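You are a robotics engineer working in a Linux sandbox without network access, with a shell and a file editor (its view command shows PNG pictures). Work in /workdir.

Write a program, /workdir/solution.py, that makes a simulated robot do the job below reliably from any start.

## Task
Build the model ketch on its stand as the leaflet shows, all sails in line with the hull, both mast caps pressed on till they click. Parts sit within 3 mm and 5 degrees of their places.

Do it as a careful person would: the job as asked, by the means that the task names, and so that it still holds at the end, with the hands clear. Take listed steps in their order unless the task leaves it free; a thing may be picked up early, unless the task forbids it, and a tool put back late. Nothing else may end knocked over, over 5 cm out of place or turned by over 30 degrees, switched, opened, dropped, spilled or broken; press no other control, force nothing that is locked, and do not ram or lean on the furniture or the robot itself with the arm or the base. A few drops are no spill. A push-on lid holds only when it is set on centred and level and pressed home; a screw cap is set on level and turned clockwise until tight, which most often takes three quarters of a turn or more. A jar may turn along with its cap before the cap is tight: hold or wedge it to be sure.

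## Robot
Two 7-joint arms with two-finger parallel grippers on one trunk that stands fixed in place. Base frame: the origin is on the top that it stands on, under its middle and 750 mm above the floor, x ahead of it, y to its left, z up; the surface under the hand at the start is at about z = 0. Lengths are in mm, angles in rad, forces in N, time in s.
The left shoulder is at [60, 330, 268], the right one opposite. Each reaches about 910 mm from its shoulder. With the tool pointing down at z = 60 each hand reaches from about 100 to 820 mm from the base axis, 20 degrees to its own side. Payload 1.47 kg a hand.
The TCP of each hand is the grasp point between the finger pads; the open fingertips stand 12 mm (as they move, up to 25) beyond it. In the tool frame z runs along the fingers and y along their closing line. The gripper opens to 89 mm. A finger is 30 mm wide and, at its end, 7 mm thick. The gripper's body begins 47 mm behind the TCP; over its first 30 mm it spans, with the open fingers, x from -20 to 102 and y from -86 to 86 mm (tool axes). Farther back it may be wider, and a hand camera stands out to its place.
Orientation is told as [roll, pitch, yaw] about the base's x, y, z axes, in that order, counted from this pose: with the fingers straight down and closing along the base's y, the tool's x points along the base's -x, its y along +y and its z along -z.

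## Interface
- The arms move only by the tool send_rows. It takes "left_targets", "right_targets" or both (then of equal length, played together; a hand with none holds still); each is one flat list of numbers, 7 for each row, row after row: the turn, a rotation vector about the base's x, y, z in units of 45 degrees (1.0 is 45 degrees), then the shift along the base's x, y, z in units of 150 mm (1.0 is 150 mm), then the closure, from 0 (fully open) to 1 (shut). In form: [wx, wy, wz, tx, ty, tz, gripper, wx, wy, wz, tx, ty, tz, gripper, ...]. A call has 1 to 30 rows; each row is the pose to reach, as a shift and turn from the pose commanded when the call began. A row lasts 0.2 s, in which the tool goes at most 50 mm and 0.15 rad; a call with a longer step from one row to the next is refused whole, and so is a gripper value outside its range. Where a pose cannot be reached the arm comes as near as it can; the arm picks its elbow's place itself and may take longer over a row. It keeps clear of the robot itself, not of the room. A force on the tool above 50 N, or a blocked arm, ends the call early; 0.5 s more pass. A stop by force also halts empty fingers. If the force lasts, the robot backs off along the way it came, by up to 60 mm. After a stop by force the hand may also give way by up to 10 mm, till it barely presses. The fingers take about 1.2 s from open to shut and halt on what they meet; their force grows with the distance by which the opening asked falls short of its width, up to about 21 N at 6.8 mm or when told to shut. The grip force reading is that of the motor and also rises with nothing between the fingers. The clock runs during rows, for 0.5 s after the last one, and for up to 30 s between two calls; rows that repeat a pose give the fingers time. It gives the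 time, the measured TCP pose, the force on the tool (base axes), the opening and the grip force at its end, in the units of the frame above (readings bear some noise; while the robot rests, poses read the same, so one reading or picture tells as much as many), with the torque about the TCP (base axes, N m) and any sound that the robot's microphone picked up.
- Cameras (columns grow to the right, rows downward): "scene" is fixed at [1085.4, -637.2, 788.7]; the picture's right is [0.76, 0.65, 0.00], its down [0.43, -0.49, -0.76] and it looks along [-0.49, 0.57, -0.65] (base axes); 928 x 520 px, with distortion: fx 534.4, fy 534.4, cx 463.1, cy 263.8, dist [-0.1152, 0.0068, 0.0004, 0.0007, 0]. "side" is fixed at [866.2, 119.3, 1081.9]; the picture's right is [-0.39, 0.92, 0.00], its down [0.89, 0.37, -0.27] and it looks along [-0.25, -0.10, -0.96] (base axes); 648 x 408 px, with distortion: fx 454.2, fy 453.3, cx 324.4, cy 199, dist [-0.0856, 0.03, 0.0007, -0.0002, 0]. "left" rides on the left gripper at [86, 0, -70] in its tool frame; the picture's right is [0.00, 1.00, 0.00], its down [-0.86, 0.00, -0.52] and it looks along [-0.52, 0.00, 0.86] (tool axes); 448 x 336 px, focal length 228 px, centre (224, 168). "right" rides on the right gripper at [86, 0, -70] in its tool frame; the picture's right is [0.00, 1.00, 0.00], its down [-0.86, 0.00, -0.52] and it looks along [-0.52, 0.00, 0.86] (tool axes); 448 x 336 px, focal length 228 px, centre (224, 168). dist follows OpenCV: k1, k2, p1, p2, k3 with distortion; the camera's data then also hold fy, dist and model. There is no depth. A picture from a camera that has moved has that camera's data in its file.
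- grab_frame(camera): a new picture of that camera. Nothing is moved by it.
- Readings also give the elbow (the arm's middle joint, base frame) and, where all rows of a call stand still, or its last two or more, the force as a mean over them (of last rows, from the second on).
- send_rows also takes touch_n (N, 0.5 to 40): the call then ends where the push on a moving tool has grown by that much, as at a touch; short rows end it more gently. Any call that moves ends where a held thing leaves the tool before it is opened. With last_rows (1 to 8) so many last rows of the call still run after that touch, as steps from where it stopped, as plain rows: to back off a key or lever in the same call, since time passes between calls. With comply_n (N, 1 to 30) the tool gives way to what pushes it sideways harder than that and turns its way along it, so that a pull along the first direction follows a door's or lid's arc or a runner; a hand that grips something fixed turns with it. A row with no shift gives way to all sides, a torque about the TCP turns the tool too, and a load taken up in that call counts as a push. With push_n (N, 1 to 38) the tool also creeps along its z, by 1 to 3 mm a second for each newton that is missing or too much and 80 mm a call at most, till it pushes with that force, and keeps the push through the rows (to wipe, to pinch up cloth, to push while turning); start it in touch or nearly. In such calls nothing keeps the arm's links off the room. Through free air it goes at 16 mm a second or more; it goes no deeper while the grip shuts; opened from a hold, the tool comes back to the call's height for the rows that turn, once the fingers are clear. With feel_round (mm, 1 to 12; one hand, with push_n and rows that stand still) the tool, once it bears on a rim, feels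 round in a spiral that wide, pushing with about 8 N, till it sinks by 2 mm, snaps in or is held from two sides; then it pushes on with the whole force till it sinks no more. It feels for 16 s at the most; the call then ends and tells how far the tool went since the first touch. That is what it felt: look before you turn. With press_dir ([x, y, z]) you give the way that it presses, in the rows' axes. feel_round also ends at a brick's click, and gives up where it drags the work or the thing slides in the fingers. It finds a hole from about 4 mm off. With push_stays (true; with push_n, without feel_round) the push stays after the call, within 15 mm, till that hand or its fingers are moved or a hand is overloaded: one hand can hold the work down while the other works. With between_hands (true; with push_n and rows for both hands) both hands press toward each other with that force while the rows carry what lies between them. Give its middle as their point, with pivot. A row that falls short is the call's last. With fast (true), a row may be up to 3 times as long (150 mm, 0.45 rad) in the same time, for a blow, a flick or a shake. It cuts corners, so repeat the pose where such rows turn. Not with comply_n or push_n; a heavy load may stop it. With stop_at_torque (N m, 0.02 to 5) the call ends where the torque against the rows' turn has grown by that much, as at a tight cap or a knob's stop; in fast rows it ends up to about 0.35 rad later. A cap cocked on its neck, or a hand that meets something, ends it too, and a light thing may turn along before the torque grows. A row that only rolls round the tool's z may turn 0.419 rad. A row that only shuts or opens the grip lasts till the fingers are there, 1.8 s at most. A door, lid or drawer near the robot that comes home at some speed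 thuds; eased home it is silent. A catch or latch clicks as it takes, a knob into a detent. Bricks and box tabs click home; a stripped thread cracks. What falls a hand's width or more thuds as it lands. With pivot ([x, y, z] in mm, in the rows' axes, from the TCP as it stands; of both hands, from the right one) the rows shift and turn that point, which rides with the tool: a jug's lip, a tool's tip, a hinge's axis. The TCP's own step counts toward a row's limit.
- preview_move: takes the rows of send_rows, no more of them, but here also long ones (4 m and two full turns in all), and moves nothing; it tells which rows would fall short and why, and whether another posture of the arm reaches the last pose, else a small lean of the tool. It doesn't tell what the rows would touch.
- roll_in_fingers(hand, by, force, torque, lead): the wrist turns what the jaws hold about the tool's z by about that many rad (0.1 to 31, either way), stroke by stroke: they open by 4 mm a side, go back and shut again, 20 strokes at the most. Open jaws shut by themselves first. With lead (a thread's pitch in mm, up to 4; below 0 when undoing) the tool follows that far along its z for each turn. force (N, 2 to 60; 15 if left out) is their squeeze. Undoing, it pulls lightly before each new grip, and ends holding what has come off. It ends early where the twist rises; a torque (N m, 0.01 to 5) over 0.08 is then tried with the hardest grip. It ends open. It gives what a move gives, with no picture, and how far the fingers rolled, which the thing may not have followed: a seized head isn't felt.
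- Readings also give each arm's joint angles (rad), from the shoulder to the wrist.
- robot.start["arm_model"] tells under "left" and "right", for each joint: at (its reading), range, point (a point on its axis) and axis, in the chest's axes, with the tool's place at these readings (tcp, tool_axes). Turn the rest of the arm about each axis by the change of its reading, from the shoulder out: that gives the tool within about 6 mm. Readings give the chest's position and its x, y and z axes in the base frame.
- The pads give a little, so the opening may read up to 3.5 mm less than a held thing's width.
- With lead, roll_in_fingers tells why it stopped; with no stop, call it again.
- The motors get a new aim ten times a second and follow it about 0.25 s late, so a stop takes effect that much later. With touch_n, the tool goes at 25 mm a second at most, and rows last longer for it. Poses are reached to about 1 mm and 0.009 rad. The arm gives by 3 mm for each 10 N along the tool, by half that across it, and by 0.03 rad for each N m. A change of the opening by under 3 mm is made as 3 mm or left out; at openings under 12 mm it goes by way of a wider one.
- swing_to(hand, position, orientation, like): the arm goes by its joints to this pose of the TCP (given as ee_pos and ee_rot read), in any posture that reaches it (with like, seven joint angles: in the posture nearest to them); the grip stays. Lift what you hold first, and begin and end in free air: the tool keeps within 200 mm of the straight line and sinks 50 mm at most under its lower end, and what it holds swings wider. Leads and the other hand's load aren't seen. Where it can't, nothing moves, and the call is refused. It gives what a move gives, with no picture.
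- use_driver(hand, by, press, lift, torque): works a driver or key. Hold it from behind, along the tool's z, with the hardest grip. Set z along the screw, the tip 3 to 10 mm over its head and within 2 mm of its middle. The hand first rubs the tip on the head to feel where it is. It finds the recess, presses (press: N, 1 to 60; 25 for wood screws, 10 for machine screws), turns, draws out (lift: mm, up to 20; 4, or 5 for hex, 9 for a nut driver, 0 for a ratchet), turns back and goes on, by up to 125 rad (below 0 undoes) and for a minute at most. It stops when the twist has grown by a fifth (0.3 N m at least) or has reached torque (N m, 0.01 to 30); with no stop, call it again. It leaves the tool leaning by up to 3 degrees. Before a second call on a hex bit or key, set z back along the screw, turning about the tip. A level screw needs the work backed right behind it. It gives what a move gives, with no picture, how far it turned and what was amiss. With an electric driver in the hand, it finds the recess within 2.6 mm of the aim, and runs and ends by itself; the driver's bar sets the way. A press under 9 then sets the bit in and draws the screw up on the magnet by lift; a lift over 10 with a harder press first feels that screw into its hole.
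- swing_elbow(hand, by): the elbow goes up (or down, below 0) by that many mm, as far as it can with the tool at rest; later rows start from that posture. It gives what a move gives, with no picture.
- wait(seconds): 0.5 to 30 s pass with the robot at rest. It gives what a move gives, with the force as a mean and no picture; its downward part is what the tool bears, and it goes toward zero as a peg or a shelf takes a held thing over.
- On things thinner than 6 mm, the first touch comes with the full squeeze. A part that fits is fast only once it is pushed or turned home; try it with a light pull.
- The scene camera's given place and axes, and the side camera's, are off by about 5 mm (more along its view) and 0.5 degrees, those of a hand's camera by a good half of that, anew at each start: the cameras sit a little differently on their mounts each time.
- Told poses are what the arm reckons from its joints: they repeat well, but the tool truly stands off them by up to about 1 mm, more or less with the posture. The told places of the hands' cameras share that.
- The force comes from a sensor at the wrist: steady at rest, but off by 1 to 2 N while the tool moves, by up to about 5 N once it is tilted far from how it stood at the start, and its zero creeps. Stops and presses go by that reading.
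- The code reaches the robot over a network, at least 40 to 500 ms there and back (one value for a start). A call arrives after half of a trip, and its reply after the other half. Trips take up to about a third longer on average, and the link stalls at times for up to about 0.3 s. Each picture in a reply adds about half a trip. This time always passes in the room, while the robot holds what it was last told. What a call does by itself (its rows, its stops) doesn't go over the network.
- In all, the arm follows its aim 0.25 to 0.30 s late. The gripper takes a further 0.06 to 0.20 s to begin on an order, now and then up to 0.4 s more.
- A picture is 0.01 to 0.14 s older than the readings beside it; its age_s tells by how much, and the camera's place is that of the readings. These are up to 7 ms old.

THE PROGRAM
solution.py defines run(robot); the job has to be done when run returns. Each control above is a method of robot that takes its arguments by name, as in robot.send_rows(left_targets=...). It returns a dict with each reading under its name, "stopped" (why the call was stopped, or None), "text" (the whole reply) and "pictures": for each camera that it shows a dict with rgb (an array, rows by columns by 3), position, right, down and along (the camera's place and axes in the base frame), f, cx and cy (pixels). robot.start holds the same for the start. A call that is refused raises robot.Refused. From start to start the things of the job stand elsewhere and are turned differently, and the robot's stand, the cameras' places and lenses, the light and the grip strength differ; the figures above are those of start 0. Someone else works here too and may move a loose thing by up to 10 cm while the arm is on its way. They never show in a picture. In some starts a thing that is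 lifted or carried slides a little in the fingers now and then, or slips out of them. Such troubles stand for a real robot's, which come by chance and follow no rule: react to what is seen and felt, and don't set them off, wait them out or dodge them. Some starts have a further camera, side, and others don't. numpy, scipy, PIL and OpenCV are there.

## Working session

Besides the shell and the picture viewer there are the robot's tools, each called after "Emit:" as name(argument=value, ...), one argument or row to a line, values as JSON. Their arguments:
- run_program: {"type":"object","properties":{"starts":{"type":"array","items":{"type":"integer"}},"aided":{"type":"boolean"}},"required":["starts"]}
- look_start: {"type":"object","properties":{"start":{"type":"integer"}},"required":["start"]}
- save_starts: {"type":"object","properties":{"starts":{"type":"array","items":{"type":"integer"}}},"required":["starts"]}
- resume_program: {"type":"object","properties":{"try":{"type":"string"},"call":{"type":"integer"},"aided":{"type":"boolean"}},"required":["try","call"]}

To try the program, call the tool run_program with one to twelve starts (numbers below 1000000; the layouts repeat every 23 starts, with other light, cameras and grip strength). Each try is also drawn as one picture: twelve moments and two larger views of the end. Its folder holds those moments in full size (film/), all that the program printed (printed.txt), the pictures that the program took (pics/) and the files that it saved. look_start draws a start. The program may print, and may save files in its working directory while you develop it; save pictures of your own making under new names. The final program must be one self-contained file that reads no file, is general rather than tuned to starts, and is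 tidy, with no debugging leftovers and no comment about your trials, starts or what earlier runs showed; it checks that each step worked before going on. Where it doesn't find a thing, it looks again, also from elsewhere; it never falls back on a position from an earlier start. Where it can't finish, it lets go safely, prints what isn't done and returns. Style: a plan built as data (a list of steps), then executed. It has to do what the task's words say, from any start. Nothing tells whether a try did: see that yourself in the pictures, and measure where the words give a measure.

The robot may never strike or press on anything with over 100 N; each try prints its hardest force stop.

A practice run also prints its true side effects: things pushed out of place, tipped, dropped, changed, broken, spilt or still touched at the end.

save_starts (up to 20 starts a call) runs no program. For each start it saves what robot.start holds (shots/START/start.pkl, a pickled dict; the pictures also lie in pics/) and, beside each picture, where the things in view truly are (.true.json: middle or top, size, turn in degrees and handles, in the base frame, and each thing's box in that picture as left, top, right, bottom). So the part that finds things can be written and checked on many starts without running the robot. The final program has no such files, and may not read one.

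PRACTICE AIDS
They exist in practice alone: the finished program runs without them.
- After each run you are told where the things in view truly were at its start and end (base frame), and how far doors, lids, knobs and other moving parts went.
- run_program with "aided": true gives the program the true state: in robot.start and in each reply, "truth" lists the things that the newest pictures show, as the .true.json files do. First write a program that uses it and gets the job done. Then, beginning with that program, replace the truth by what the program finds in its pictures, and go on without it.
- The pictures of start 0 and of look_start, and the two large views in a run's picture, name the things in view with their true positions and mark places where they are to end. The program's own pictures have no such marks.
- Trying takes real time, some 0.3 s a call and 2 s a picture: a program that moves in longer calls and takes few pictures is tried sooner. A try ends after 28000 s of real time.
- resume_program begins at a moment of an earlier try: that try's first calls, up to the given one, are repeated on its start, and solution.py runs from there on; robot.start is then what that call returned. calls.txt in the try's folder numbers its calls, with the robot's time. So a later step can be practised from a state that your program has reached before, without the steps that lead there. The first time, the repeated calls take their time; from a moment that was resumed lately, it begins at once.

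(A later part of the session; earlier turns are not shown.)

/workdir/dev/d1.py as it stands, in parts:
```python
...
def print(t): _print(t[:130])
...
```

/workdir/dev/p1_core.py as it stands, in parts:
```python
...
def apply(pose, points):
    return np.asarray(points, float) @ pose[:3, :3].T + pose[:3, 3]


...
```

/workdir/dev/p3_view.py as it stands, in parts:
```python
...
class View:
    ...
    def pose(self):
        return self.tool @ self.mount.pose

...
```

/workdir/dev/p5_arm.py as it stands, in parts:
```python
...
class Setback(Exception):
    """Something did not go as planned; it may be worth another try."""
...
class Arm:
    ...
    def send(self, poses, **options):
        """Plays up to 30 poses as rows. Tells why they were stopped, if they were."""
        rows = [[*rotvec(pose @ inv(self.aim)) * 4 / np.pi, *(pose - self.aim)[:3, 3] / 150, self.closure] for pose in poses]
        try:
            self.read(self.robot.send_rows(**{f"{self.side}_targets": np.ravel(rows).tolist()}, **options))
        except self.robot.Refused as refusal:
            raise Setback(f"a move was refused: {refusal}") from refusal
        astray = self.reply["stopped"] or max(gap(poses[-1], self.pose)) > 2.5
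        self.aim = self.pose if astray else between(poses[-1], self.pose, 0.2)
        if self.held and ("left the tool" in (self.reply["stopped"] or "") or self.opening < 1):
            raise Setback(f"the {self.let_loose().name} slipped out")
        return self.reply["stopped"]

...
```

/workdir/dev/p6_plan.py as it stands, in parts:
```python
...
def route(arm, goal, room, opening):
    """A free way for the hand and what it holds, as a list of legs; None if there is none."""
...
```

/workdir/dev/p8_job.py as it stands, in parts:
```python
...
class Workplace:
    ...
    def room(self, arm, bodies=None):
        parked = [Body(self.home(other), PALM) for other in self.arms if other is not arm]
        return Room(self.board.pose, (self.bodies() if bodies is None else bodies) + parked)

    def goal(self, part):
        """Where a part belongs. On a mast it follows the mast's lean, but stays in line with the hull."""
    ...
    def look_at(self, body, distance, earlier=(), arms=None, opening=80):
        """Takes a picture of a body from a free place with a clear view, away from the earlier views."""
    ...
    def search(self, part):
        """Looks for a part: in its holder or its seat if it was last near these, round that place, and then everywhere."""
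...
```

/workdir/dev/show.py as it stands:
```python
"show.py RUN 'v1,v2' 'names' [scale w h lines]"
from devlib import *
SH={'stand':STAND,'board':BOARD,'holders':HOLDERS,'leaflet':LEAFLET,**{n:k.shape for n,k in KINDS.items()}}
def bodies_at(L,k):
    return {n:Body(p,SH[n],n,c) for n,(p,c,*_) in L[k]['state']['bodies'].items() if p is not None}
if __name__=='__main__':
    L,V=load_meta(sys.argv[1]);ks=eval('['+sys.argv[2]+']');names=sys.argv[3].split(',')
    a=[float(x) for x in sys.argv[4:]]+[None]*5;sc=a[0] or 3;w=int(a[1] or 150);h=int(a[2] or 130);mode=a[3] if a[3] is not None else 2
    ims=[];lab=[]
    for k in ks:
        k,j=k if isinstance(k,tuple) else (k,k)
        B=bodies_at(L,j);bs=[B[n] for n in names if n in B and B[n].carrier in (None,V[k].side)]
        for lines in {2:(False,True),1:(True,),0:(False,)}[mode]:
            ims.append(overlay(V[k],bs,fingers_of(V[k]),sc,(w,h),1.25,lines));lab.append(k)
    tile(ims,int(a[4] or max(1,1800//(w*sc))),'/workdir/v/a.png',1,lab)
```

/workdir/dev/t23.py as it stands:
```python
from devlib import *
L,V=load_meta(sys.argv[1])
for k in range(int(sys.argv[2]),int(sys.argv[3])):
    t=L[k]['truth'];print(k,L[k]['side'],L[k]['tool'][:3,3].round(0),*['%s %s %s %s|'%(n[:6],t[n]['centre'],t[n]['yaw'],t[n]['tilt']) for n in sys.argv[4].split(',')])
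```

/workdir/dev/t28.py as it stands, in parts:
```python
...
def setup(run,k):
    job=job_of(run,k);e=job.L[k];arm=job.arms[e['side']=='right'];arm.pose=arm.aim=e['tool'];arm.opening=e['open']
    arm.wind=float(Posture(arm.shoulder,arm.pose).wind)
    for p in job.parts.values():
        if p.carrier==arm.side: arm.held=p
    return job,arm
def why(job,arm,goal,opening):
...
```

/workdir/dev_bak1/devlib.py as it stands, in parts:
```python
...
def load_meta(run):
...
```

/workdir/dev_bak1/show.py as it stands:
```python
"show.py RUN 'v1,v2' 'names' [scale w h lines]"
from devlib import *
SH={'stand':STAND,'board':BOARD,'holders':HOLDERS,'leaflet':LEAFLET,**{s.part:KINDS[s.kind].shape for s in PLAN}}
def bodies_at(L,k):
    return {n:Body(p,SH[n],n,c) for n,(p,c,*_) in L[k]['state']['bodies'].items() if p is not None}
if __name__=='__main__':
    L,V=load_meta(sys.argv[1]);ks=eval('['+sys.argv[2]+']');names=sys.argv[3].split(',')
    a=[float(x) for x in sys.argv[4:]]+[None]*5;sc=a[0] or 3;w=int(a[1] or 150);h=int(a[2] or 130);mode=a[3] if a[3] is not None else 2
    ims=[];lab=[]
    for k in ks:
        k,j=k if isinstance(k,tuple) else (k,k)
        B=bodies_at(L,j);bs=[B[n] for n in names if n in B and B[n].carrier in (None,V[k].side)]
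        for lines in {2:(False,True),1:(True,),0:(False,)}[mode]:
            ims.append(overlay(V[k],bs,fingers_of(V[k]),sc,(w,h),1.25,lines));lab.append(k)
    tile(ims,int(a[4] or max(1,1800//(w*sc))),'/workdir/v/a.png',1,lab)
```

```bash
cd /workdir; awk '/== fit main cap/{f=1} f' runs/029_start11/log.txt | grep -v -E "  (press|ease) " | head -110 | cut -c1-175
```

```text
[2288 t2019 c1234 v213] == fit main cap
[2310 t2045 c1248 v215]     lead 0.58 0.40
[2310 t2045 c1248 v215]   examined main cap ground 2 views 0.62 (0.65) at [ 470.5 -175.    19.5] hd 114.6 tilt 82.9 TRUE [471.0, -176.0, 18.0] 99.0 87
[2312 t2045 c1248 v215]   take main cap left cost 12.7 tilt 31 grasp [-23.5   0.   12.4] z [ 0.79  0.   -0.61] x [-0.61  0.   -0.79] open 33.1
[2332 t2071 c1259 v216]     hover 0.47 at [ 470.6 -175.7   19.5] hd -139.8 tilt 83.0 TRUE [471.0, -176.0, 18.0] 99.0 87
[2338 t2081 c1264 v217]     gripped 14.8 force [-0.6 -2.1 -1.6]
[2348 t2085 c1269 v219]     held [0.34 0.34] gain [0.05 0.08]  opening 14.8 moved [ 0.4 -0.   0.1] [-0.   0.2  0. ] force [-0.2 -2.4 -2.6]
[2371 t2101 c1277 v220]     held [0.35 0.35] gain [0.16 0.1 ]  opening 14.8 moved [0.4 0.  0. ] [ 0.   0.7 -0. ] force [-0.4 -2.2 -2.3]
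[2371 t2101 c1277 v220]     seat -0.08 -0.08 0.00  moved [0. 0. 0.] [0. 0. 0.]
[2378 t2106 c1281 v221]     held [0.38 0.34] gain [0.18 0.11]  opening 14.8 moved [ 0.4 -0.  -0. ] [ 0.   0.7 -0. ] force [-0.1 -2.1 -2.4]
[2378 t2106 c1281 v221]     seat -0.05 -0.04 -0.04  moved [0. 0. 0.] [0. 0. 0.]
[2383 t2109 c1284 v222]     held [0.4  0.34] gain [0.14 0.11]  opening 14.8 moved [ 0.3 -0.  -0. ] [ 0.   0.7 -0. ] force [-0.4 -2.1 -2. ]
[2384 t2109 c1284 v222]     seat -0.03 0.03 0.36 MOVED moved [-5.7  2.2  0.4] [-0.8 -2.   0. ]
[2391 t2117 c1289 v222]       left 7.2 against 1.4 across [ 0.4 -0.3  0. ] aside [ 0. -0.  0.] None
[2394 t2118 c1290 v222]       left 7.0 against 3.5 across [ 0.6 -0.1  0. ] aside [ 0.1 -0.1  0. ] None
[2394 t2118 c1290 v222]     fed True short 7.0 rel [-0.2 -0.2  9.6]
[2400 t2121 c1292 v222]    HEARD thud, thud
[2409 t2132 c1299 v224]   examined main cap seat 2 views -0.01 (0.08) at [ 545.4 -119.9  280.2] hd -105.3 tilt 2.5 TRUE [448.0, -104.0, 18.0] 41.0 90
[2409 t2132 c1299 v224] SETBACK the main cap does not sit right
[2438 t2167 c1316 v226]   review 0.45 [0.2 0.1]
[2449 t2181 c1324 v228]   examined main cap seat 2 views -0.13 (0.05) at [ 545.9 -119.9  281.7] hd -105.3 tilt 2.7 TRUE [448.0, -104.0, 18.0] 41.0 90
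[2458 t2195 c1332 v230]   examined main cap seat 2 views -0.06 (0.07) at [ 545.  -120.2  281.5] hd 89.7 tilt 2.4 TRUE [448.0, -104.0, 18.0] 41.0 90
[2484 t2221 c1349 v234]   search main cap 4 views [0.55, 0.12, 0.11, 0.08, 0.07, 0.04]
[2501 t2246 c1361 v236]     lead 0.57 0.45
[2501 t2246 c1361 v236]   examined main cap ground 2 views 0.56 (0.57) at [ 447.3 -103.5   18.8] hd -138.4 tilt 89.8 TRUE [448.0, -104.0, 18.0] 41.0 90
[2504 t2246 c1361 v236] SETBACK no grasp serves for the main cap
[2535 t2283 c1379 v238]   review 0.51 [0.1 0. ]
[2552 t2305 c1390 v240]     lead 0.56 0.46
[2552 t2305 c1390 v240]   examined main cap ground 2 views 0.56 (0.56) at [ 447.3 -103.5   18.8] hd -138.4 tilt 89.9 TRUE [448.0, -104.0, 18.0] 41.0 90
[2556 t2305 c1390 v240]   handy? main cap None
[2589 t2305 c1390 v240]   stopovers [20, 19, 20] enough 19
[2589 t2305 c1390 v240]   take main cap right cost 4.9 tilt 0 grasp [21.  0.  7.] z [-1. -0. -0.] x [ 0.  0. -1.] open 33.1
[2612 t2343 c1395 v241]     hover 0.51 at [ 447.2 -103.6   18.8] hd 123.5 tilt 89.8 TRUE [448.0, -104.0, 18.0] 41.0 90
[2619 t2351 c1400 v242]     gripped 14.8 force [-0.8  0.4  0.2]
[2628 t2356 c1405 v244]     held [0.42 0.43] gain [0.   0.01]  opening 14.8 moved [ 0.1 -0.  -0.2] [ 0.  -0.1 -0.1] force [-0.7  0.5 -0.3]
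[2646 t2369 c1412 v245]     held [0.45 0.44] gain [0.02 0.03]  opening 14.8 moved [ 0.1  0.  -0.2] [-0. -0. -0.] force [-0.8  0.6  0.1]
[2660 t2379 c1420 v245]       left 0.6 against 2.5 across [-0.7 -0.7  0. ] aside [ 0.1 -0.1  0. ] None
[2664 t2380 c1421 v245]       left 0.6 against 4.0 across [-1.  -0.9  0. ] aside [-0.2 -0.3  0. ] None
[2674 t2385 c1424 v245]   handy? main cap 13
[2690 t2410 c1438 v247]     lead 0.63 0.40
[2691 t2410 c1438 v247]   examined main cap ground 2 views 0.63 (0.63) at [496.3 188.7  18.7] hd 75.7 tilt 90.0 TRUE [497.0, 188.0, 18.0] -105.0 90
[2692 t2410 c1438 v247]   take main cap right cost 13.6 tilt 30 grasp [24.   0.   9.3] z [-0.87 -0.   -0.5 ] x [ 0.5   0.   -0.87] open 33.1
[2708 t2432 c1449 v248]     hover 0.55 at [495.8 188.6  18.7] hd -52.4 tilt 90.0 TRUE [497.0, 188.0, 18.0] -105.0 90
[2716 t2441 c1454 v249]     gripped 14.8 force [-0.1  0.9  0.5]
[2727 t2445 c1459 v251]     held [0.49 0.47] gain [0.02 0.04]  opening 14.8 moved [-0.1  0.  -0.2] [ 0.1  0.1 -0.1] force [-0.3  0.  -0.3]
[2742 t2457 c1465 v252]     held [0.37 0.48] gain [0.05 0.01]  opening 14.8 moved [-0.  -0.  -0.2] [ 0.1  0.2 -0.1] force [-0.6  0.7 -0.4]
[2742 t2457 c1465 v252]     seat 0.46 0.46 0.00  moved [5.9 6.5 0.1] [-2.1  1.8 -0. ]
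[2746 t2460 c1468 v253]     held [0.37 0.47] gain [ 0.02 -0.07]  opening 14.8 moved [0.  0.1 0. ] [ 0.   0.1 -0. ] force [-0.5  0.9 -0.3]
[2747 t2460 c1468 v253]     seat 0.03 -0.03 -0.04  moved [0. 0. 0.] [0. 0. 0.]
[2751 t2464 c1471 v254]     held [0.36 0.46] gain [ 0.03 -0.05]  opening 14.8 moved [0.1 0.1 0.1] [ 0.   0.1 -0. ] force [-0.5  0.8  0. ]
[2752 t2464 c1471 v254]     seat 0.36 0.34 0.38  moved [-2.1 -6.6 -1.1] [ 2.2 -0.8 -0. ]
[2758 t2470 c1475 v254]       left 7.7 against 0.5 across [-0.4 -0.4 -0. ] aside [0. 0. 0.] None
[2768 t2474 c1479 v254]       left -1.2 against 0.1 across [-0.4 -0.1 -0. ] aside [-0.1 -0.1 -0. ] None
[2771 t2476 c1480 v254]       left -1.6 against 3.0 across [0.1 0.2 0. ] aside [-0.1 -0.2 -0. ] None
[2771 t2476 c1480 v254]     fed True short -1.6 rel [-0.1  0.2  1. ]
[2789 t2489 c1489 v256]   examined main cap seat 2 views 0.55 (0.57) at [ 549.4 -120.   281.4] hd 104.8 tilt 1.7 TRUE [549.0, -120.0, 281.0] -16.0 2
[2789 t2489 c1489 v256]     error main cap [-0.   0.1  0. ] 0.2 [ 0.2 -0.1 15. ]
[2789 t2489 c1489 v256] == press main cap
[2789 t2489 c1489 v256]     reach in right 0.0 tilt 0
[2832 t2513 c1506 v256]    HEARD snap
[2857 t2531 c1519 v258]   examined main cap seat 2 views 0.56 (0.57) at [ 549.3 -119.8  280.1] hd 104.9 tilt 1.9 TRUE [549.0, -120.0, 280.0] -16.0 2
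[2857 t2531 c1519 v258]     error main cap [ 0.   0.1 -0.2] 0.4 [ 0.2 -0.4 15.1]
[2857 t2531 c1519 v258] == check rudder
[2870 t2549 c1529 v260]     seat 0.56 0.55 0.55  moved [ 0.5  0.2 -0.3] [0.1 0.  0.1]
[2871 t2549 c1529 v260]   examined rudder seat 2 views 0.53 (0.57) at [ 549.6 -309.8   78.5] hd 90.1 tilt 2.4 TRUE [549.0, -310.0, 78.0] 90.0 3
[2871 t2549 c1529 v260]     error rudder [-0.6 -0.   1.3] 2.2 [-0.2 -2.1  0.3]
[2871 t2549 c1529 v260] == check bowsprit
[2897 t2579 c1546 v262]     seat 0.56 0.57 0.57  moved [-0.   0.  -1.3] [-0.4 -0.1 -0. ]
[2897 t2579 c1546 v262]   examined bowsprit seat 2 views 0.48 (0.49) at [549.9   4.   91. ] hd 90.4 tilt 0.6 TRUE [550.0, 3.0, 91.0] -80.0 90
[2897 t2579 c1546 v262]     error bowsprit [ 1.2 -0.1 -0.2] 1.0 [ 0.  -0.8  0.6]
[2897 t2579 c1546 v262] == check cask
[2913 t2601 c1559 v264]     seat 0.54 0.58 0.58  moved [0.2 0.2 0.4] [0.2 0.1 0.1]
[2913 t2601 c1559 v264]   examined cask seat 2 views 0.30 (0.37) at [ 550.  -193.5   97.3] hd -90.1 tilt 0.2 TRUE [550.0, -194.0, 97.0] -19.0 0
[2913 t2601 c1559 v264]     error cask [-0.3 -0.1 -0.1] 0.1 [-2.0e-01  1.0e-01  1.8e+02]
[2913 t2601 c1559 v264] == check hatch
[2935 t2627 c1573 v266]     seat 0.53 0.50 0.52  moved [-0.2  0.6  0.3] [ 0.3 -0.1  0.1]
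[2936 t2627 c1573 v266]   examined hatch seat 2 views 0.35 (0.48) at [550.1 -88.1  94.3] hd 90.1 tilt 0.8 TRUE [550.0, -89.0, 94.0] -90.0 0
[2936 t2627 c1573 v266]     error hatch [-0.4 -0.2 -0.5] 0.5 [ 0.2 -0.4  0.1]
[2936 t2627 c1573 v266] == check dinghy
[2957 t2651 c1586 v268]     seat 0.58 0.58 0.59  moved [-0.1 -0.3 -0.6] [-0.4  0.   0. ]
[2957 t2651 c1586 v268]   examined dinghy seat 2 views 0.59 (0.63) at [ 550.2 -151.4   95.4] hd 89.3 tilt 0.4 TRUE [550.0, -152.0, 95.0] -90.0 0
[2957 t2651 c1586 v268]     error dinghy [-0.5 -0.4 -0.1] 0.8 [-0.1  0.3 -0.7]
[2957 t2651 c1586 v268] == check cabin
[2974 t2673 c1599 v270]     seat 0.62 0.63 0.63  moved [-0.1 -0.5  0.4] [ 0.2  0.  -0.2]
[2975 t2673 c1599 v270]   examined cabin seat 2 views 0.29 (0.52) at [ 549.2 -226.3  100.5] hd 90.2 tilt 1.1 TRUE [549.0, -227.0, 101.0] 90.0 0
[2975 t2673 c1599 v270]     error cabin [ 0.2  0.8 -0.8] 1.1 [1.  0.  0.4]
[2975 t2673 c1599 v270] == check lifebuoy
[3000 t2703 c1615 v272]     seat 0.46 0.36 0.36  moved [0.3 0.1 0.8] [-0.1 -1.1 -0. ]
[3000 t2703 c1615 v272]   examined lifebuoy seat 2 views 0.45 (0.52) at [ 548.8 -226.3  111.3] hd -89.9 tilt 0.3 TRUE [549.0, -227.0, 111.0] -89.0 0
[3000 t2703 c1615 v272]     error lifebuoy [-0.1  0.8  0.4] 0.2 [ 4.000e-01 -1.000e-01  1.799e+02]
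[3000 t2703 c1615 v272] == check foresail
[3015 t2719 c1625 v274]     seat 0.50 0.49 0.50  moved [ 0.2  0.5 -0.1] [-0.   0.   0.1]
[3015 t2719 c1625 v274]   examined foresail seat 2 views 0.68 (0.70) at [550.4 -28.1 160.5] hd 90.1 tilt 2.3 TRUE [550.0, -28.0, 160.0] 90.0 3
[3015 t2719 c1625 v274]     error foresail [-0.2 -0.4 -1.3] 2.3 [-0.3  2.3  0.2]
[3015 t2719 c1625 v274] == trim large sail
[3029 t2736 c1636 v276]   examined large sail seat 2 views 0.59 (0.64) at [ 554.8 -177.1  177. ] hd 94.6 tilt 2.0 TRUE [555.0, -177.0, 174.0] 95.0 2
[3029 t2736 c1636 v276]     error large sail [-0.1  1.8  2. ] 0.9 [ 0.6 -0.6  4.7]
[3029 t2736 c1636 v276]     reach in right 0.0 tilt 2
[3038 t2750 c1643 v276]     trimmed 6.4 [-0.6  0.4 -0.4]
[3057 t2765 c1654 v279]   examined large sail seat 2 views 0.65 (0.66) at [ 551.8 -177.5  177.2] hd 91.8 tilt 1.9 TRUE [551.0, -178.0, 174.0] 92.0 2
[3057 t2765 c1654 v279]     error large sail [-0.5  1.7  2. ] 0.6 [ 0.4 -0.4  1.9]
[3057 t2765 c1654 v279]     reach in right 0.0 tilt 2
[3068 t2777 c1660 v279]     trimmed 5.5 [-0.5  0.6 -0.3]
[3081 t2791 c1671 v282]   examined large sail seat 2 views 0.65 (0.66) at [ 551.5 -177.3  177. ] hd 91.7 tilt 1.9 TRUE [551.0, -178.0, 174.0] 91.0 2
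[3081 t2791 c1671 v282]     error large sail [-0.3  1.9  1.7] 0.6 [ 0.5 -0.4  1.8]
[3081 t2791 c1671 v282]     reach in right 0.0 tilt 2
[3088 t2803 c1677 v282]     trimmed 6.1 [-0.7  0.6 -0.3]
[3102 t2818 c1688 v285]   examined large sail seat 2 views 0.65 (0.67) at [ 551.5 -177.3  177. ] hd 91.6 tilt 1.9 TRUE [551.0, -178.0, 174.0] 91.0 2
[3102 t2818 c1688 v285]     error large sail [-0.4  1.8  1.8] 0.7 [ 0.5 -0.4  1.7]
[3102 t2818 c1688 v285]     reach in right 0.0 tilt 2
```

```bash
cd /workdir/dev; python show.py 029_start11 '(220,220),(221,221),(222,222),(252,252),(253,253),(254,254)' 'long mast,topsail,main cap' 2.5 120 110 2 6; python t23.py 029_start11 219 223 'long mast,topsail,large sail,blue upper hull'; python - <<'E'
from devlib import *
L,V=load_meta('029_start11')
for k in (150,160,170,180,190,200,210,220,223,252,253,254,255):
    B=L[k]['state']['bodies'];m=B['long mast'][0]
    print(k,B['long mast'][2],apply(m,(0,0,98)).round(1),apply(m,(0,0,196)).round(1),L[k]['truth']['long mast']['centre'],L[k]['truth']['long mast']['tilt'],'top',apply(B['topsail'][0],(0,0,63)).round(1))
E
```

```text
219 left [ 587. -108.  321.] long m [550.0, -117.0, 185.0] 84.0 2| topsai [551.0, -157.0, 236.0] 92.0 2| large  [554.0, -178.0, 174.0] 94.0 2| blue u [550.0, -159.0, 88.0] 90.0 0|
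220 left [ 558. -101.  311.] long m [550.0, -117.0, 185.0] 84.0 2| topsai [551.0, -157.0, 236.0] 92.0 2| large  [554.0, -178.0, 174.0] 94.0 2| blue u [550.0, -159.0, 88.0] 90.0 0|
221 left [ 558. -100.  302.] long m [550.0, -117.0, 185.0] 84.0 2| topsai [551.0, -157.0, 236.0] 92.0 2| large  [554.0, -178.0, 174.0] 94.0 2| blue u [550.0, -159.0, 88.0] 90.0 0|
222 left [563. -52. 331.] long m [550.0, -117.0, 185.0] 85.0 2| topsai [552.0, -157.0, 236.0] 92.0 2| large  [554.0, -178.0, 174.0] 94.0 2| blue u [550.0, -159.0, 88.0] 90.0 0|
150 False [-20.3   0.   83.7] [  5.3  -0.  -10.9] [575.0, 245.0, 153.0] 0 top [459.8 245.5  74. ]
160 True [ 549.7 -115.1  184.9] [ 550.  -115.6  282.9] [550.0, -116.0, 185.0] 0 top [459.8 245.5  74. ]
170 True [ 549.7 -115.1  184.9] [ 550.  -115.6  282.9] [550.0, -115.0, 185.0] 0 top [459.8 245.5  74. ]
180 True [ 551.1 -117.1  185.5] [ 551.3 -119.5  283.5] [551.0, -118.0, 185.0] 1 top [460.2 244.4  74.3]
190 True [ 551.  -117.3  185.3] [ 551.1 -120.1  283.2] [550.0, -118.0, 185.0] 1 top [ 550.9 -120.   268.4]
200 True [ 551.6 -118.3  185.6] [ 551.7 -122.2  283.5] [550.0, -118.0, 185.0] 1 top [ 551.5 -122.   268.7]
210 True [ 551.6 -118.3  185.6] [ 551.7 -122.2  283.5] [550.0, -118.0, 185.0] 2 top [ 551.5 -122.   268.7]
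220 True [ 551.6 -118.3  185.6] [ 551.7 -122.2  283.5] [550.0, -117.0, 185.0] 2 top [ 551.5 -122.   268.7]
223 True [ 548.9 -117.4  186. ] [ 545.6 -119.8  283.9] [550.0, -117.0, 185.0] 2 top [ 545.9 -119.8  269.1]
252 True [ 552.1 -114.1  186. ] [ 551.9 -112.9  284. ] [550.0, -117.0, 185.0] 2 top [ 551.7 -113.5  269.2]
253 True [ 552.1 -114.1  186. ] [ 551.9 -112.9  284. ] [550.0, -117.0, 185.0] 2 top [ 551.7 -113.5  269.2]
254 True [ 551.1 -117.4  185. ] [ 549.6 -120.   282.9] [550.0, -117.0, 184.0] 2 top [ 549.6 -119.9  268.1]
255 True [ 551.1 -117.4  185. ] [ 549.6 -120.   282.9] [550.0, -117.0, 184.0] 2 top [ 549.6 -119.9  268.1]
```

View /workdir/v/a.png

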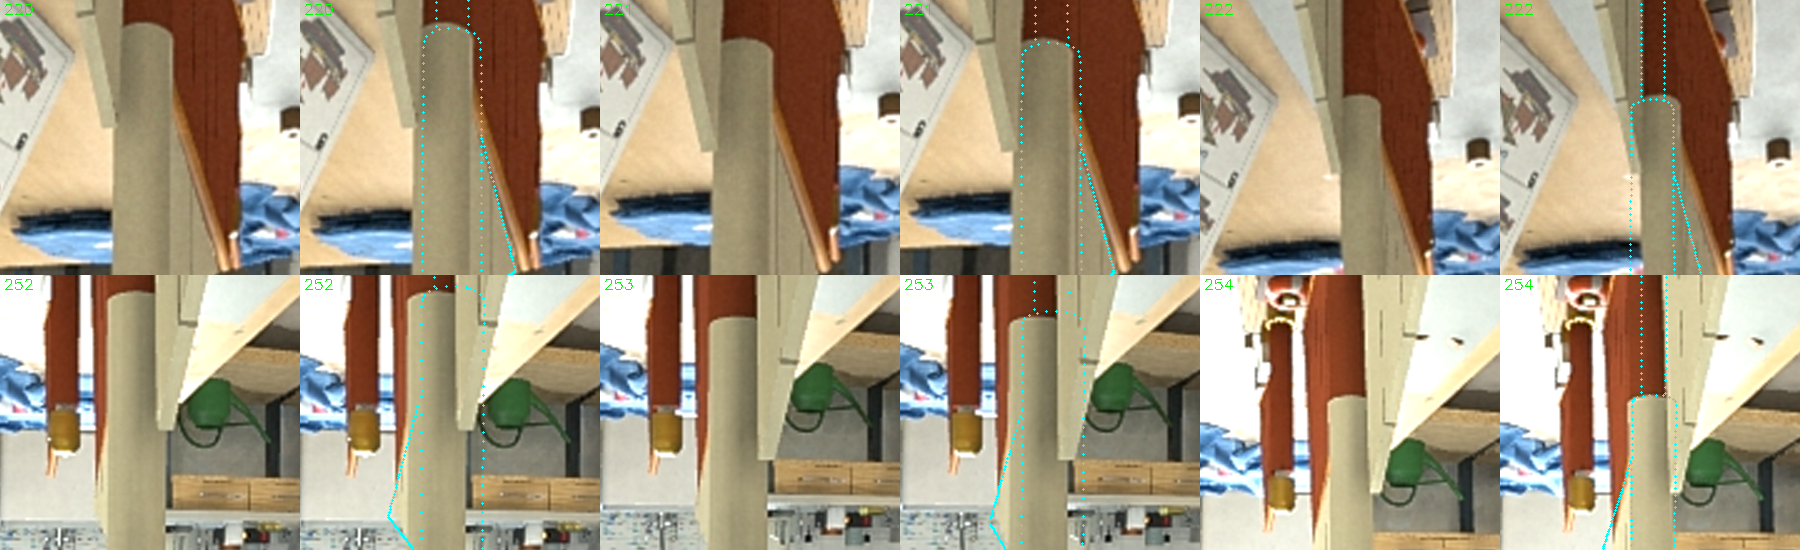

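```bash
cd /workdir/dev; cat > t30.py <<'E'
from t28 import *
job,arm=setup('029_start3',227)
print(arm.side,arm.pose[:3,3].round(0))
def mv(a,goal,opening=None):
    print(a.side,goal[:3,3].round(0),goal[:3,2].round(2));t=time.time();r=route(a,goal,job.room(a),80);print('route',r is not None,time.time()-t)
    if r is None: why(job,a,goal,80)
    raise Setback('x')
job.move=mv
try: job.look_at(job.parts['cask'],135+.8*job.parts['cask'].shape.radius,[job.views[227]])
except Setback: pass
E
python t30.py; cd ..; python - <<'E'
import re,glob,collections,numpy as np
D=collections.defaultdict(list)
for f in glob.glob('runs/029*/log.txt'):
    seen=set()
    for l in open(f):
        m=re.search(r'error (.*?) \[(.*?)\] ([\d.]+)',l)
        if m and m[1] not in seen:
            seen.add(m[1]);D[m[1]].append([*map(float,m[2].split()),float(m[3])])
np.set_printoptions(precision=1,suppress=True)
for k,v in D.items(): v=np.array(v);print(k.ljust(12),len(v),'mean',v.mean(0),'max',np.abs(v).max(0))
E
grep -B8 -A12 "foresail does not sit" runs/029_start3/log.txt | cut -c1-170
```

```text
right [ 590. -192.  187.]
right [ 480. -156.  226.] [ 0.22 -0.13 -0.97]
route False 2.0165820121765137
[ 590. -192.  187.] (np.float64(15.2), 20) span 564 bend 83 roll 4 wind 12 20.0
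[ 480. -156.  226.] (np.float64(15.2), 20) span 393 bend 52 roll 16 wind -113 20.0
160 [(True, 564, 83, 3, 15.2, 20), (True, 559, 52, 16, -17.8, 20), (True, 392, 52, 16, 15.2, 20)]
240 [(True, 583, 85, 3, 15.4, 20), (True, 578, 54, 15, -15.5, 20), (True, 392, 52, 16, 15.2, 20)]
320 [(True, 618, 85, 3, 15.2, 20), (True, 614, 67, 13, 14.2, 20), (True, 434, 52, 16, 14.3, 20)]
400 [(False, 662, 85, 4, 15.3, 20), (False, 658, 79, 13, 18.0, 20), (True, 485, 52, 16, 14.3, 20)]
red hull     6 mean [ 0.2 -0.4 -0.3  1. ] max [0.8 0.7 0.9 1.5]
blue hull    6 mean [ 0.6  0.2 -0.2  0.3] max [1.4 0.8 0.5 0.5]
rudder       6 mean [-0.4  0.1  0.9  2.5] max [0.6 0.4 1.3 3. ]
bowsprit     6 mean [ 0.7 -0.1 -0.2  1. ] max [0.9 0.3 0.7 1.3]
cask         6 mean [ 0.1 -0.2 -0.2  0.6] max [0.4 0.6 0.4 0.8]
hatch        5 mean [ 0.  -0.4  0.   0.7] max [0.3 0.6 0.4 0.9]
dinghy       5 mean [-0.2 -0.2 -0.5  0.6] max [0.8 0.5 1.2 0.7]
cabin        5 mean [0.1 0.5 0.1 1.6] max [0.5 0.9 0.7 2.3]
lifebuoy     5 mean [-0.   0.   0.5  0.5] max [0.6 0.9 1.1 0.9]
short mast   5 mean [ 0.4 -0.  -0.7  0.4] max [0.8 0.2 0.9 0.7]
long mast    5 mean [-0.2 -0.1 -0.3  0.5] max [0.4 0.3 0.7 1.2]
small sail   5 mean [-0.1  0.3  0.6  0.9] max [0.5 0.9 1.  2.2]
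large sail   5 mean [0.2 0.2 0.9 0.5] max [0.5 0.4 1.6 0.7]
topsail      5 mean [0.2 0.  0.9 0.7] max [0.3 0.1 1.2 1. ]
foresail     5 mean [-0.8 -0.6 -0.4  2.7] max [3.1 1.  2.1 3. ]
mizzen cap   5 mean [-0.3 -0.1  0.   0.3] max [1.1 0.4 0.  0.6]
main cap     4 mean [-0.  -0.   0.   0.2] max [0.3 0.1 0.  0.2]
[1635 t1381 c1077 v191]       left 10.5 against 0.3 across [0.1 0.5 0. ] aside [0. 0. 0.] None
[1637 t1382 c1078 v191]       left 3.0 against 0.6 across [-0.2  0.4  0. ] aside [0.  0.1 0. ] None
[1642 t1384 c1080 v191]       left -0.4 against 0.2 across [-0.2 -0.1 -0. ] aside [-0.   0.2  0. ] None
[1645 t1385 c1081 v191]       left -1.2 against 2.7 across [-0.6  0.5  0. ] aside [-0.   0.2  0. ] None
[1645 t1385 c1081 v191]     fed True short -1.2 rel [-0.5 -0.7 -1. ]
[1661 t1398 c1093 v193]     seat 0.47 0.47 0.49  moved [ 0.2 -0.7 -0.3] [-0.1  0.   0.1]
[1661 t1398 c1093 v193]   examined foresail seat 2 views 0.65 (0.66) at [549.7 -31.3 164. ] hd 90.7 tilt 2.7 TRUE [549.0, -29.0, 160.0] 90.0 3
[1661 t1398 c1093 v193]     error foresail [-3.1 -1.   2.1] 3.0 [-0.4  3.   0.3]
[1661 t1398 c1093 v193] SETBACK the foresail does not sit right
[1684 t1429 c1112 v195]   review 0.41 [0.1 0.1]
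[1695 t1443 c1122 v197]     seat 0.46 0.42 0.42  moved [ 0.1 -0.6 -1.2] [-0.6 -0.   0.1]
[1696 t1443 c1122 v197]   examined foresail seat 2 views 0.54 (0.55) at [549.8 -28.9 160.6] hd 90.2 tilt 2.6 TRUE [549.0, -29.0, 160.0] 90.0 3
[1696 t1443 c1122 v197]     error foresail [-0.1 -0.4 -0.2] 2.3 [-0.1  2.3 -0.2]
[1696 t1443 c1122 v197] == fit mizzen cap
[1710 t1456 c1132 v199]     lead 0.57 0.37
[1710 t1456 c1132 v199]   examined mizzen cap ground 2 views 0.56 (0.57) at [688.7  50.2  18.5] hd -19.9 tilt 89.8 TRUE [689.0, 51.0, 18.0] -27.0 87
[1711 t1456 c1132 v199]   take mizzen cap left cost 15.7 tilt 37 grasp [-23.5  -0.   12.4] z [ 0.79  0.   -0.61] x [0.61 0.   0.79] open 33.1
[1737 t1485 c1148 v200]     hover 0.35 at [688.8  50.7  18.5] hd 66.5 tilt 89.8 TRUE [689.0, 51.0, 18.0] -27.0 87
[1742 t1491 c1153 v201]     gripped 14.8 force [ 0.9 -1.   0.8]
[1749 t1495 c1158 v203]     held [0.44 0.39] gain [0. 0.]  opening 14.8 moved [-0.3  0.  -0.1] [-0.1 -0.1 -0.1] force [ 0.9 -1.1  0.6]
[1771 t1509 c1166 v204]     held [0.46 0.25] gain [0.02 0.02]  opening 14.8 moved [-0.8  0.1 -0.3] [-0.1  0.1 -0.1] force [ 0.9 -0.2  0. ]
```

```bash
cd /workdir; for f in runs/02[3-9]*/log.txt; do n=$(grep -c "gripped" $f); s=$(grep -o "SETBACK the .* slipped out" $f | sed 's/SETBACK the //;s/ slipped out//' | tr '\n' ','); d=$(grep -c SLID $f); echo "$f carries $n slid $d slips: $s"; done | sed 's/runs.//;s/.log.txt//'; cat dev/t29.py; cat dev/t22.py | head -30
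```

```text
026_start0 carries 7 slid 2 slips: cabin,
026_start12 carries 5 slid 0 slips: 
026_start19 carries 4 slid 0 slips: red hull,
026_start3 carries 5 slid 0 slips: 
026_start6 carries 9 slid 0 slips: 
026_start8 carries 7 slid 0 slips: 
027_start0 carries 15 slid 2 slips: long mast,
027_start12 carries 10 slid 3 slips: cabin,
027_start19 carries 4 slid 0 slips: blue hull,
027_start3 carries 12 slid 3 slips: cask,
027_start6 carries 10 slid 1 slips: 
027_start8 carries 10 slid 2 slips: 
028_start0 carries 21 slid 1 slips: 
028_start12 carries 10 slid 1 slips: cabin,
028_start3 carries 17 slid 1 slips: 
028_start6 carries 19 slid 0 slips: 
028_start8 carries 18 slid 1 slips: 
029_start0 carries 19 slid 0 slips: 
029_start11 carries 20 slid 0 slips: 
029_start2 carries 18 slid 0 slips: 
029_start3 carries 17 slid 1 slips: 
029_start6 carries 20 slid 0 slips: 
029_start8 carries 7 slid 2 slips: 
from devlib import *
import glob
TN={"red hull":"red lower hull","blue hull":"blue upper hull","cask":"water cask","hatch":"fore hatch","cabin":"deck cabin"}
for d in sorted(glob.glob('../runs/%s_start*'%sys.argv[1])):
    L=pickle.load(open(d+'/meta.pkl','rb'));cur=None;out=[];n=0
    for k,e in enumerate(L):
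        h=[m for m,x in e['state']['bodies'].items() if x[1]==e['side']]
        if not h or 'cap' in h[0]: 
            if not any(x[1] for x in e['state']['bodies'].values()): cur=None
            continue
        t=e['truth'][TN.get(h[0],h[0])];p=apply(inv(e['tool']),t['centre']);g=e['tool'][2,:3]*-1
        if cur!=h[0]: cur=h[0];p0=p;n+=1;continue
        if np.linalg.norm(p-p0)>2: out.append('#%d v%d %s d%s g%s tilt%s'%(n,k,cur,(p-p0).round(0),g.round(1),t['tilt']));p0=p
    print(d[8:],n,'carries',*out,sep='\n   ' if out else ' ')
"offline: make_handy with stubs"
from t15 import *
import devlib
P=pickle.load(open('poses.pkl','rb'))
row=[]
devlib.note=lambda t,p=None: row.append(t.strip()) if 'stopovers' in t else None
Job.locate=lambda s,p:None
def take(s,p,t): p.pose=p.pose@t.first;t.arm.held=p;row.append('%s:%s%.0f'%(p.name[:4],t.arm.side[0],t.cost))
def lay(s,arm,pose,tr,sup): p=arm.held;arm.held=None;p.pose=pose;p.support=sup;row.append('-> %s tilt %.0f'%(apply(inv(s.board.pose),middle_of(p)).round()[:2],angle(pose[:3,2],EZ)))
Job.take=take;Job.lay=lay
for s in map(int,sys.argv[1:]):
    job=job_of('025_start%d'%s);t0=time.time();row.clear()
    for (k,n),p in P.items():
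        if k==s: job.parts[n].pose=p if n!='lifebuoy' else lowered(BUOY,p,ground(job.board.pose,p[:3,3]))
    for p in job.parts.values():
        if p.pose is None: continue
        for o in job.parts.values():
            if not o.built and not o.handy and o.pose is not None: job.make_handy(o)
        tr=job.direct(p)
        if not tr or tr.cost>9: row.append('[%s %s]'%(p.name,tr and '%.0f'%tr.cost))
        p.pose=job.goal(p);p.built=True
    print(s,*row,'%.0fs'%(time.time()-t0),flush=True)
```

```bash
cd /workdir; for f in runs/02[6-9]*/log.txt; do grep -q "slipped out" $f || continue; echo "## $f"; grep -B5 -m1 "slipped out" $f | cut -c1-165; done; cd dev; python t29.py 029; python t29.py 028
```

```text
## runs/026_start0/log.txt
[347 t313 c144 v27]     hover 0.47 at [ 589.8 -490.2   15. ] hd 164.6 tilt 1.2 TRUE [590.0, -490.0, 15.0] 164.0 0
[349 t321 c149 v28]     gripped 37.3 force [ 0.6 -0.5 -0.1]
[352 t325 c154 v30]     held [0.5  0.57] gain [0.07 0.04]  opening 37.3 moved [-0.3 -0.   0.3] [ 0.3 -0.3 -0.5] force [ 0.6 -0.6 -0.5]
[358 t336 c158 v30]    HEARD thud
[358 t336 c158 v30]    STOPPED stopped in row 8 (right hand): the held thing left the tool; the commanded pose is now the
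[358 t336 c158 v30] SETBACK the cabin slipped out
## runs/026_start19/log.txt
[305 t265 c140 v26]   examined red hull ground 2 views 0.84 (0.85) at [ 725.5 -278.5   27.7] hd 90.1 tilt 0.5 TRUE [725.0, -280.0, 28.0] 90.0 0
[306 t265 c140 v26]   take red hull right cost 0.0 tilt 1 grasp [ 0.   0.  27.9] z [ 0.  0. -1.] x [-1.  0.  0.] open 72
[312 t284 c149 v27]     hover 0.89 at [ 725.5 -279.1   27.9] hd 90.1 tilt 0.5 TRUE [725.0, -280.0, 28.0] 90.0 0
[316 t291 c154 v28]     gripped 53.6 force [0.2 0.  0.4]
[318 t294 c158 v29]    STOPPED stopped in row 1 (right hand): the held thing left the tool; the commanded pose is now the
[318 t294 c158 v29] SETBACK the red hull slipped out
## runs/027_start0/log.txt
[1365 t1676 c1065 v185]       left 553.4 against -0.9 across [-0.2 -0.5  0.1] aside [ 2.8 -6.   7.7] None
[1367 t1677 c1067 v186]     held [0.47 0.56] gain [0.21 0.01] SLID opening 8.1 moved [-12.5  -0.1   5.8] [ 0.1 -4.5 -0. ] force [0.2 0.8 0.5]
[1367 t1677 c1067 v186]     seat 0.12 0.00 0.00  moved [0. 0. 0.] [-0. -0. -0.]
[1367 t1677 c1067 v186]     fed False short 545.5 aside 7.6 rel [  77.1 7648.2  653.5]
[1377 t1691 c1069 v186]    STOPPED stopped in row 22 (left hand): the held thing left the tool; the commanded pose is now the
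[1377 t1691 c1069 v186] SETBACK the long mast slipped out
## runs/027_start12/log.txt
[869 t893 c666 v122]     hover 0.49 at [ 458.3 -437.1   25.5] hd 153.8 tilt 0.8 TRUE [458.0, -437.0, 25.0] -26.0 0
[872 t899 c671 v123]     gripped 30.8 force [ 0.1 -0.3 -0.3]
[875 t902 c676 v125]     held [0.68 0.64] gain [0. 0.]  opening 30.8 moved [0.2 0.  0.3] [ 0.1 -1.1  0.1] force [ 0.2 -0.3 -0.7]
[877 t904 c677 v125]    HEARD thud
[877 t905 c679 v125]    STOPPED stopped in row 1 (right hand): the held thing left the tool; the commanded pose is now the
[877 t905 c679 v125] SETBACK the cabin slipped out
## runs/027_start19/log.txt
[348 t245 c157 v31]   take blue hull left cost 5.9 tilt 8 grasp [0.  1.6 8.6] z [ 0.   -0.14 -0.99] x [-1.  0.  0.] open 75.8
[351 t252 c161 v32]     hover 0.68 at [769.6 216.8  34.4] hd 90.3 tilt 0.2 TRUE [769.0, 218.0, 34.0] 90.0 0
[355 t259 c166 v33]     gripped 58.5 force [0.  0.4 1.1]
[358 t262 c171 v35]     held [0.71 0.72] gain [-0. -0.]  opening 58.5 moved [-0.1 -0.4  0.3] [-0.5  0.2  0.2] force [ 0.   0.1 -1.3]
[360 t264 c172 v35]    STOPPED stopped in row 5 (left hand): the held thing left the tool; the commanded pose is now the 
[360 t264 c172 v35] SETBACK the blue hull slipped out
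## runs/027_start3/log.txt
[754 t761 c532 v95]     hover 0.55 at [754.5 -64.4  21. ] hd 14.9 tilt 0.2 TRUE [754.0, -64.0, 21.0] 3.0 0
[757 t767 c537 v96]     gripped 15.7 force [-0.4  0.6  0.4]
[760 t770 c542 v98]     held [0.41 0.38] gain [0.06 0.04]  opening 15.7 moved [-0.   0.   0.2] [-0.1 -0.  -0. ] force [-0.4  0.5  0.2]
[763 t774 c544 v98]    HEARD thud
[763 t774 c544 v98]    STOPPED stopped in row 8 (right hand): the held thing left the tool; the commanded pose is now the
[763 t774 c544 v98] SETBACK the cask slipped out
## runs/028_start12/log.txt
[800 t863 c648 v111]     hover 0.56 at [ 458.1 -437.3   25.1] hd -26.2 tilt 1.0 TRUE [458.0, -437.0, 25.0] -26.0 0
[803 t869 c653 v112]     gripped 30.8 force [ 0.2 -0.1 -0.1]
[807 t872 c658 v114]     held [0.66 0.65] gain [-0. -0.]  opening 30.8 moved [-0.1  0.   0. ] [ 0.3 -0.9 -0.1] force [ 0.2 -0.3 -0.5]
[812 t878 c662 v114]    HEARD thud
[812 t878 c662 v114]    STOPPED stopped in row 5 (right hand): the held thing left the tool; the commanded pose is now the
[812 t878 c662 v114] SETBACK the cabin slipped out
029_start0
   17
   carries
   #15 v171 large sail d[-0. -0.  2.] g[-0.4  0.   0.9] tilt4
029_start11 15 carries
029_start2
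   17
   carries
   #4 v51 blue hull d[2. 1. 1.] g[-0. -0.  1.] tilt0
029_start3
   15
   carries
   #9 v122 lifebuoy d[-0.  0. -2.] g[ 0. -0.  1.] tilt2
   #12 v155 small sail d[-1.  2.  0.] g[0. 0. 1.] tilt2
029_start6
   17
   carries
   #9 v115 dinghy d[-1. -2. -1.] g[-0.3  0.   1. ] tilt1
029_start8
   6
   carries
   #3 v52 rudder d[-1. -0.  5.] g[ 0. -0.  1.] tilt2
   #4 v65 bowsprit d[1. 1. 2.] g[ 0.3 -0.   1. ] tilt90
   #6 v90 hatch d[-1. -0.  2.] g[-0.5  0.   0.9] tilt1
028_start0
   17
   carries
   #8 v95 hatch d[0. 1. 3.] g[ 0. -0.  1.] tilt1
028_start12
   9
   carries
   #2 v37 red hull d[-5.  0.  3.] g[-0. -0.  1.] tilt0
028_start3
   15
   carries
   #2 v44 blue hull d[-5. -1. -2.] g[-0.1  0.   1. ] tilt2
028_start6
   17
   carries
   #4 v56 blue hull d[2. 0. 1.] g[-0.  0.  1.] tilt1
028_start8
   15
   carries
   #1 v30 red hull d[-6. -1.  4.] g[-0.  0.  1.] tilt0
```

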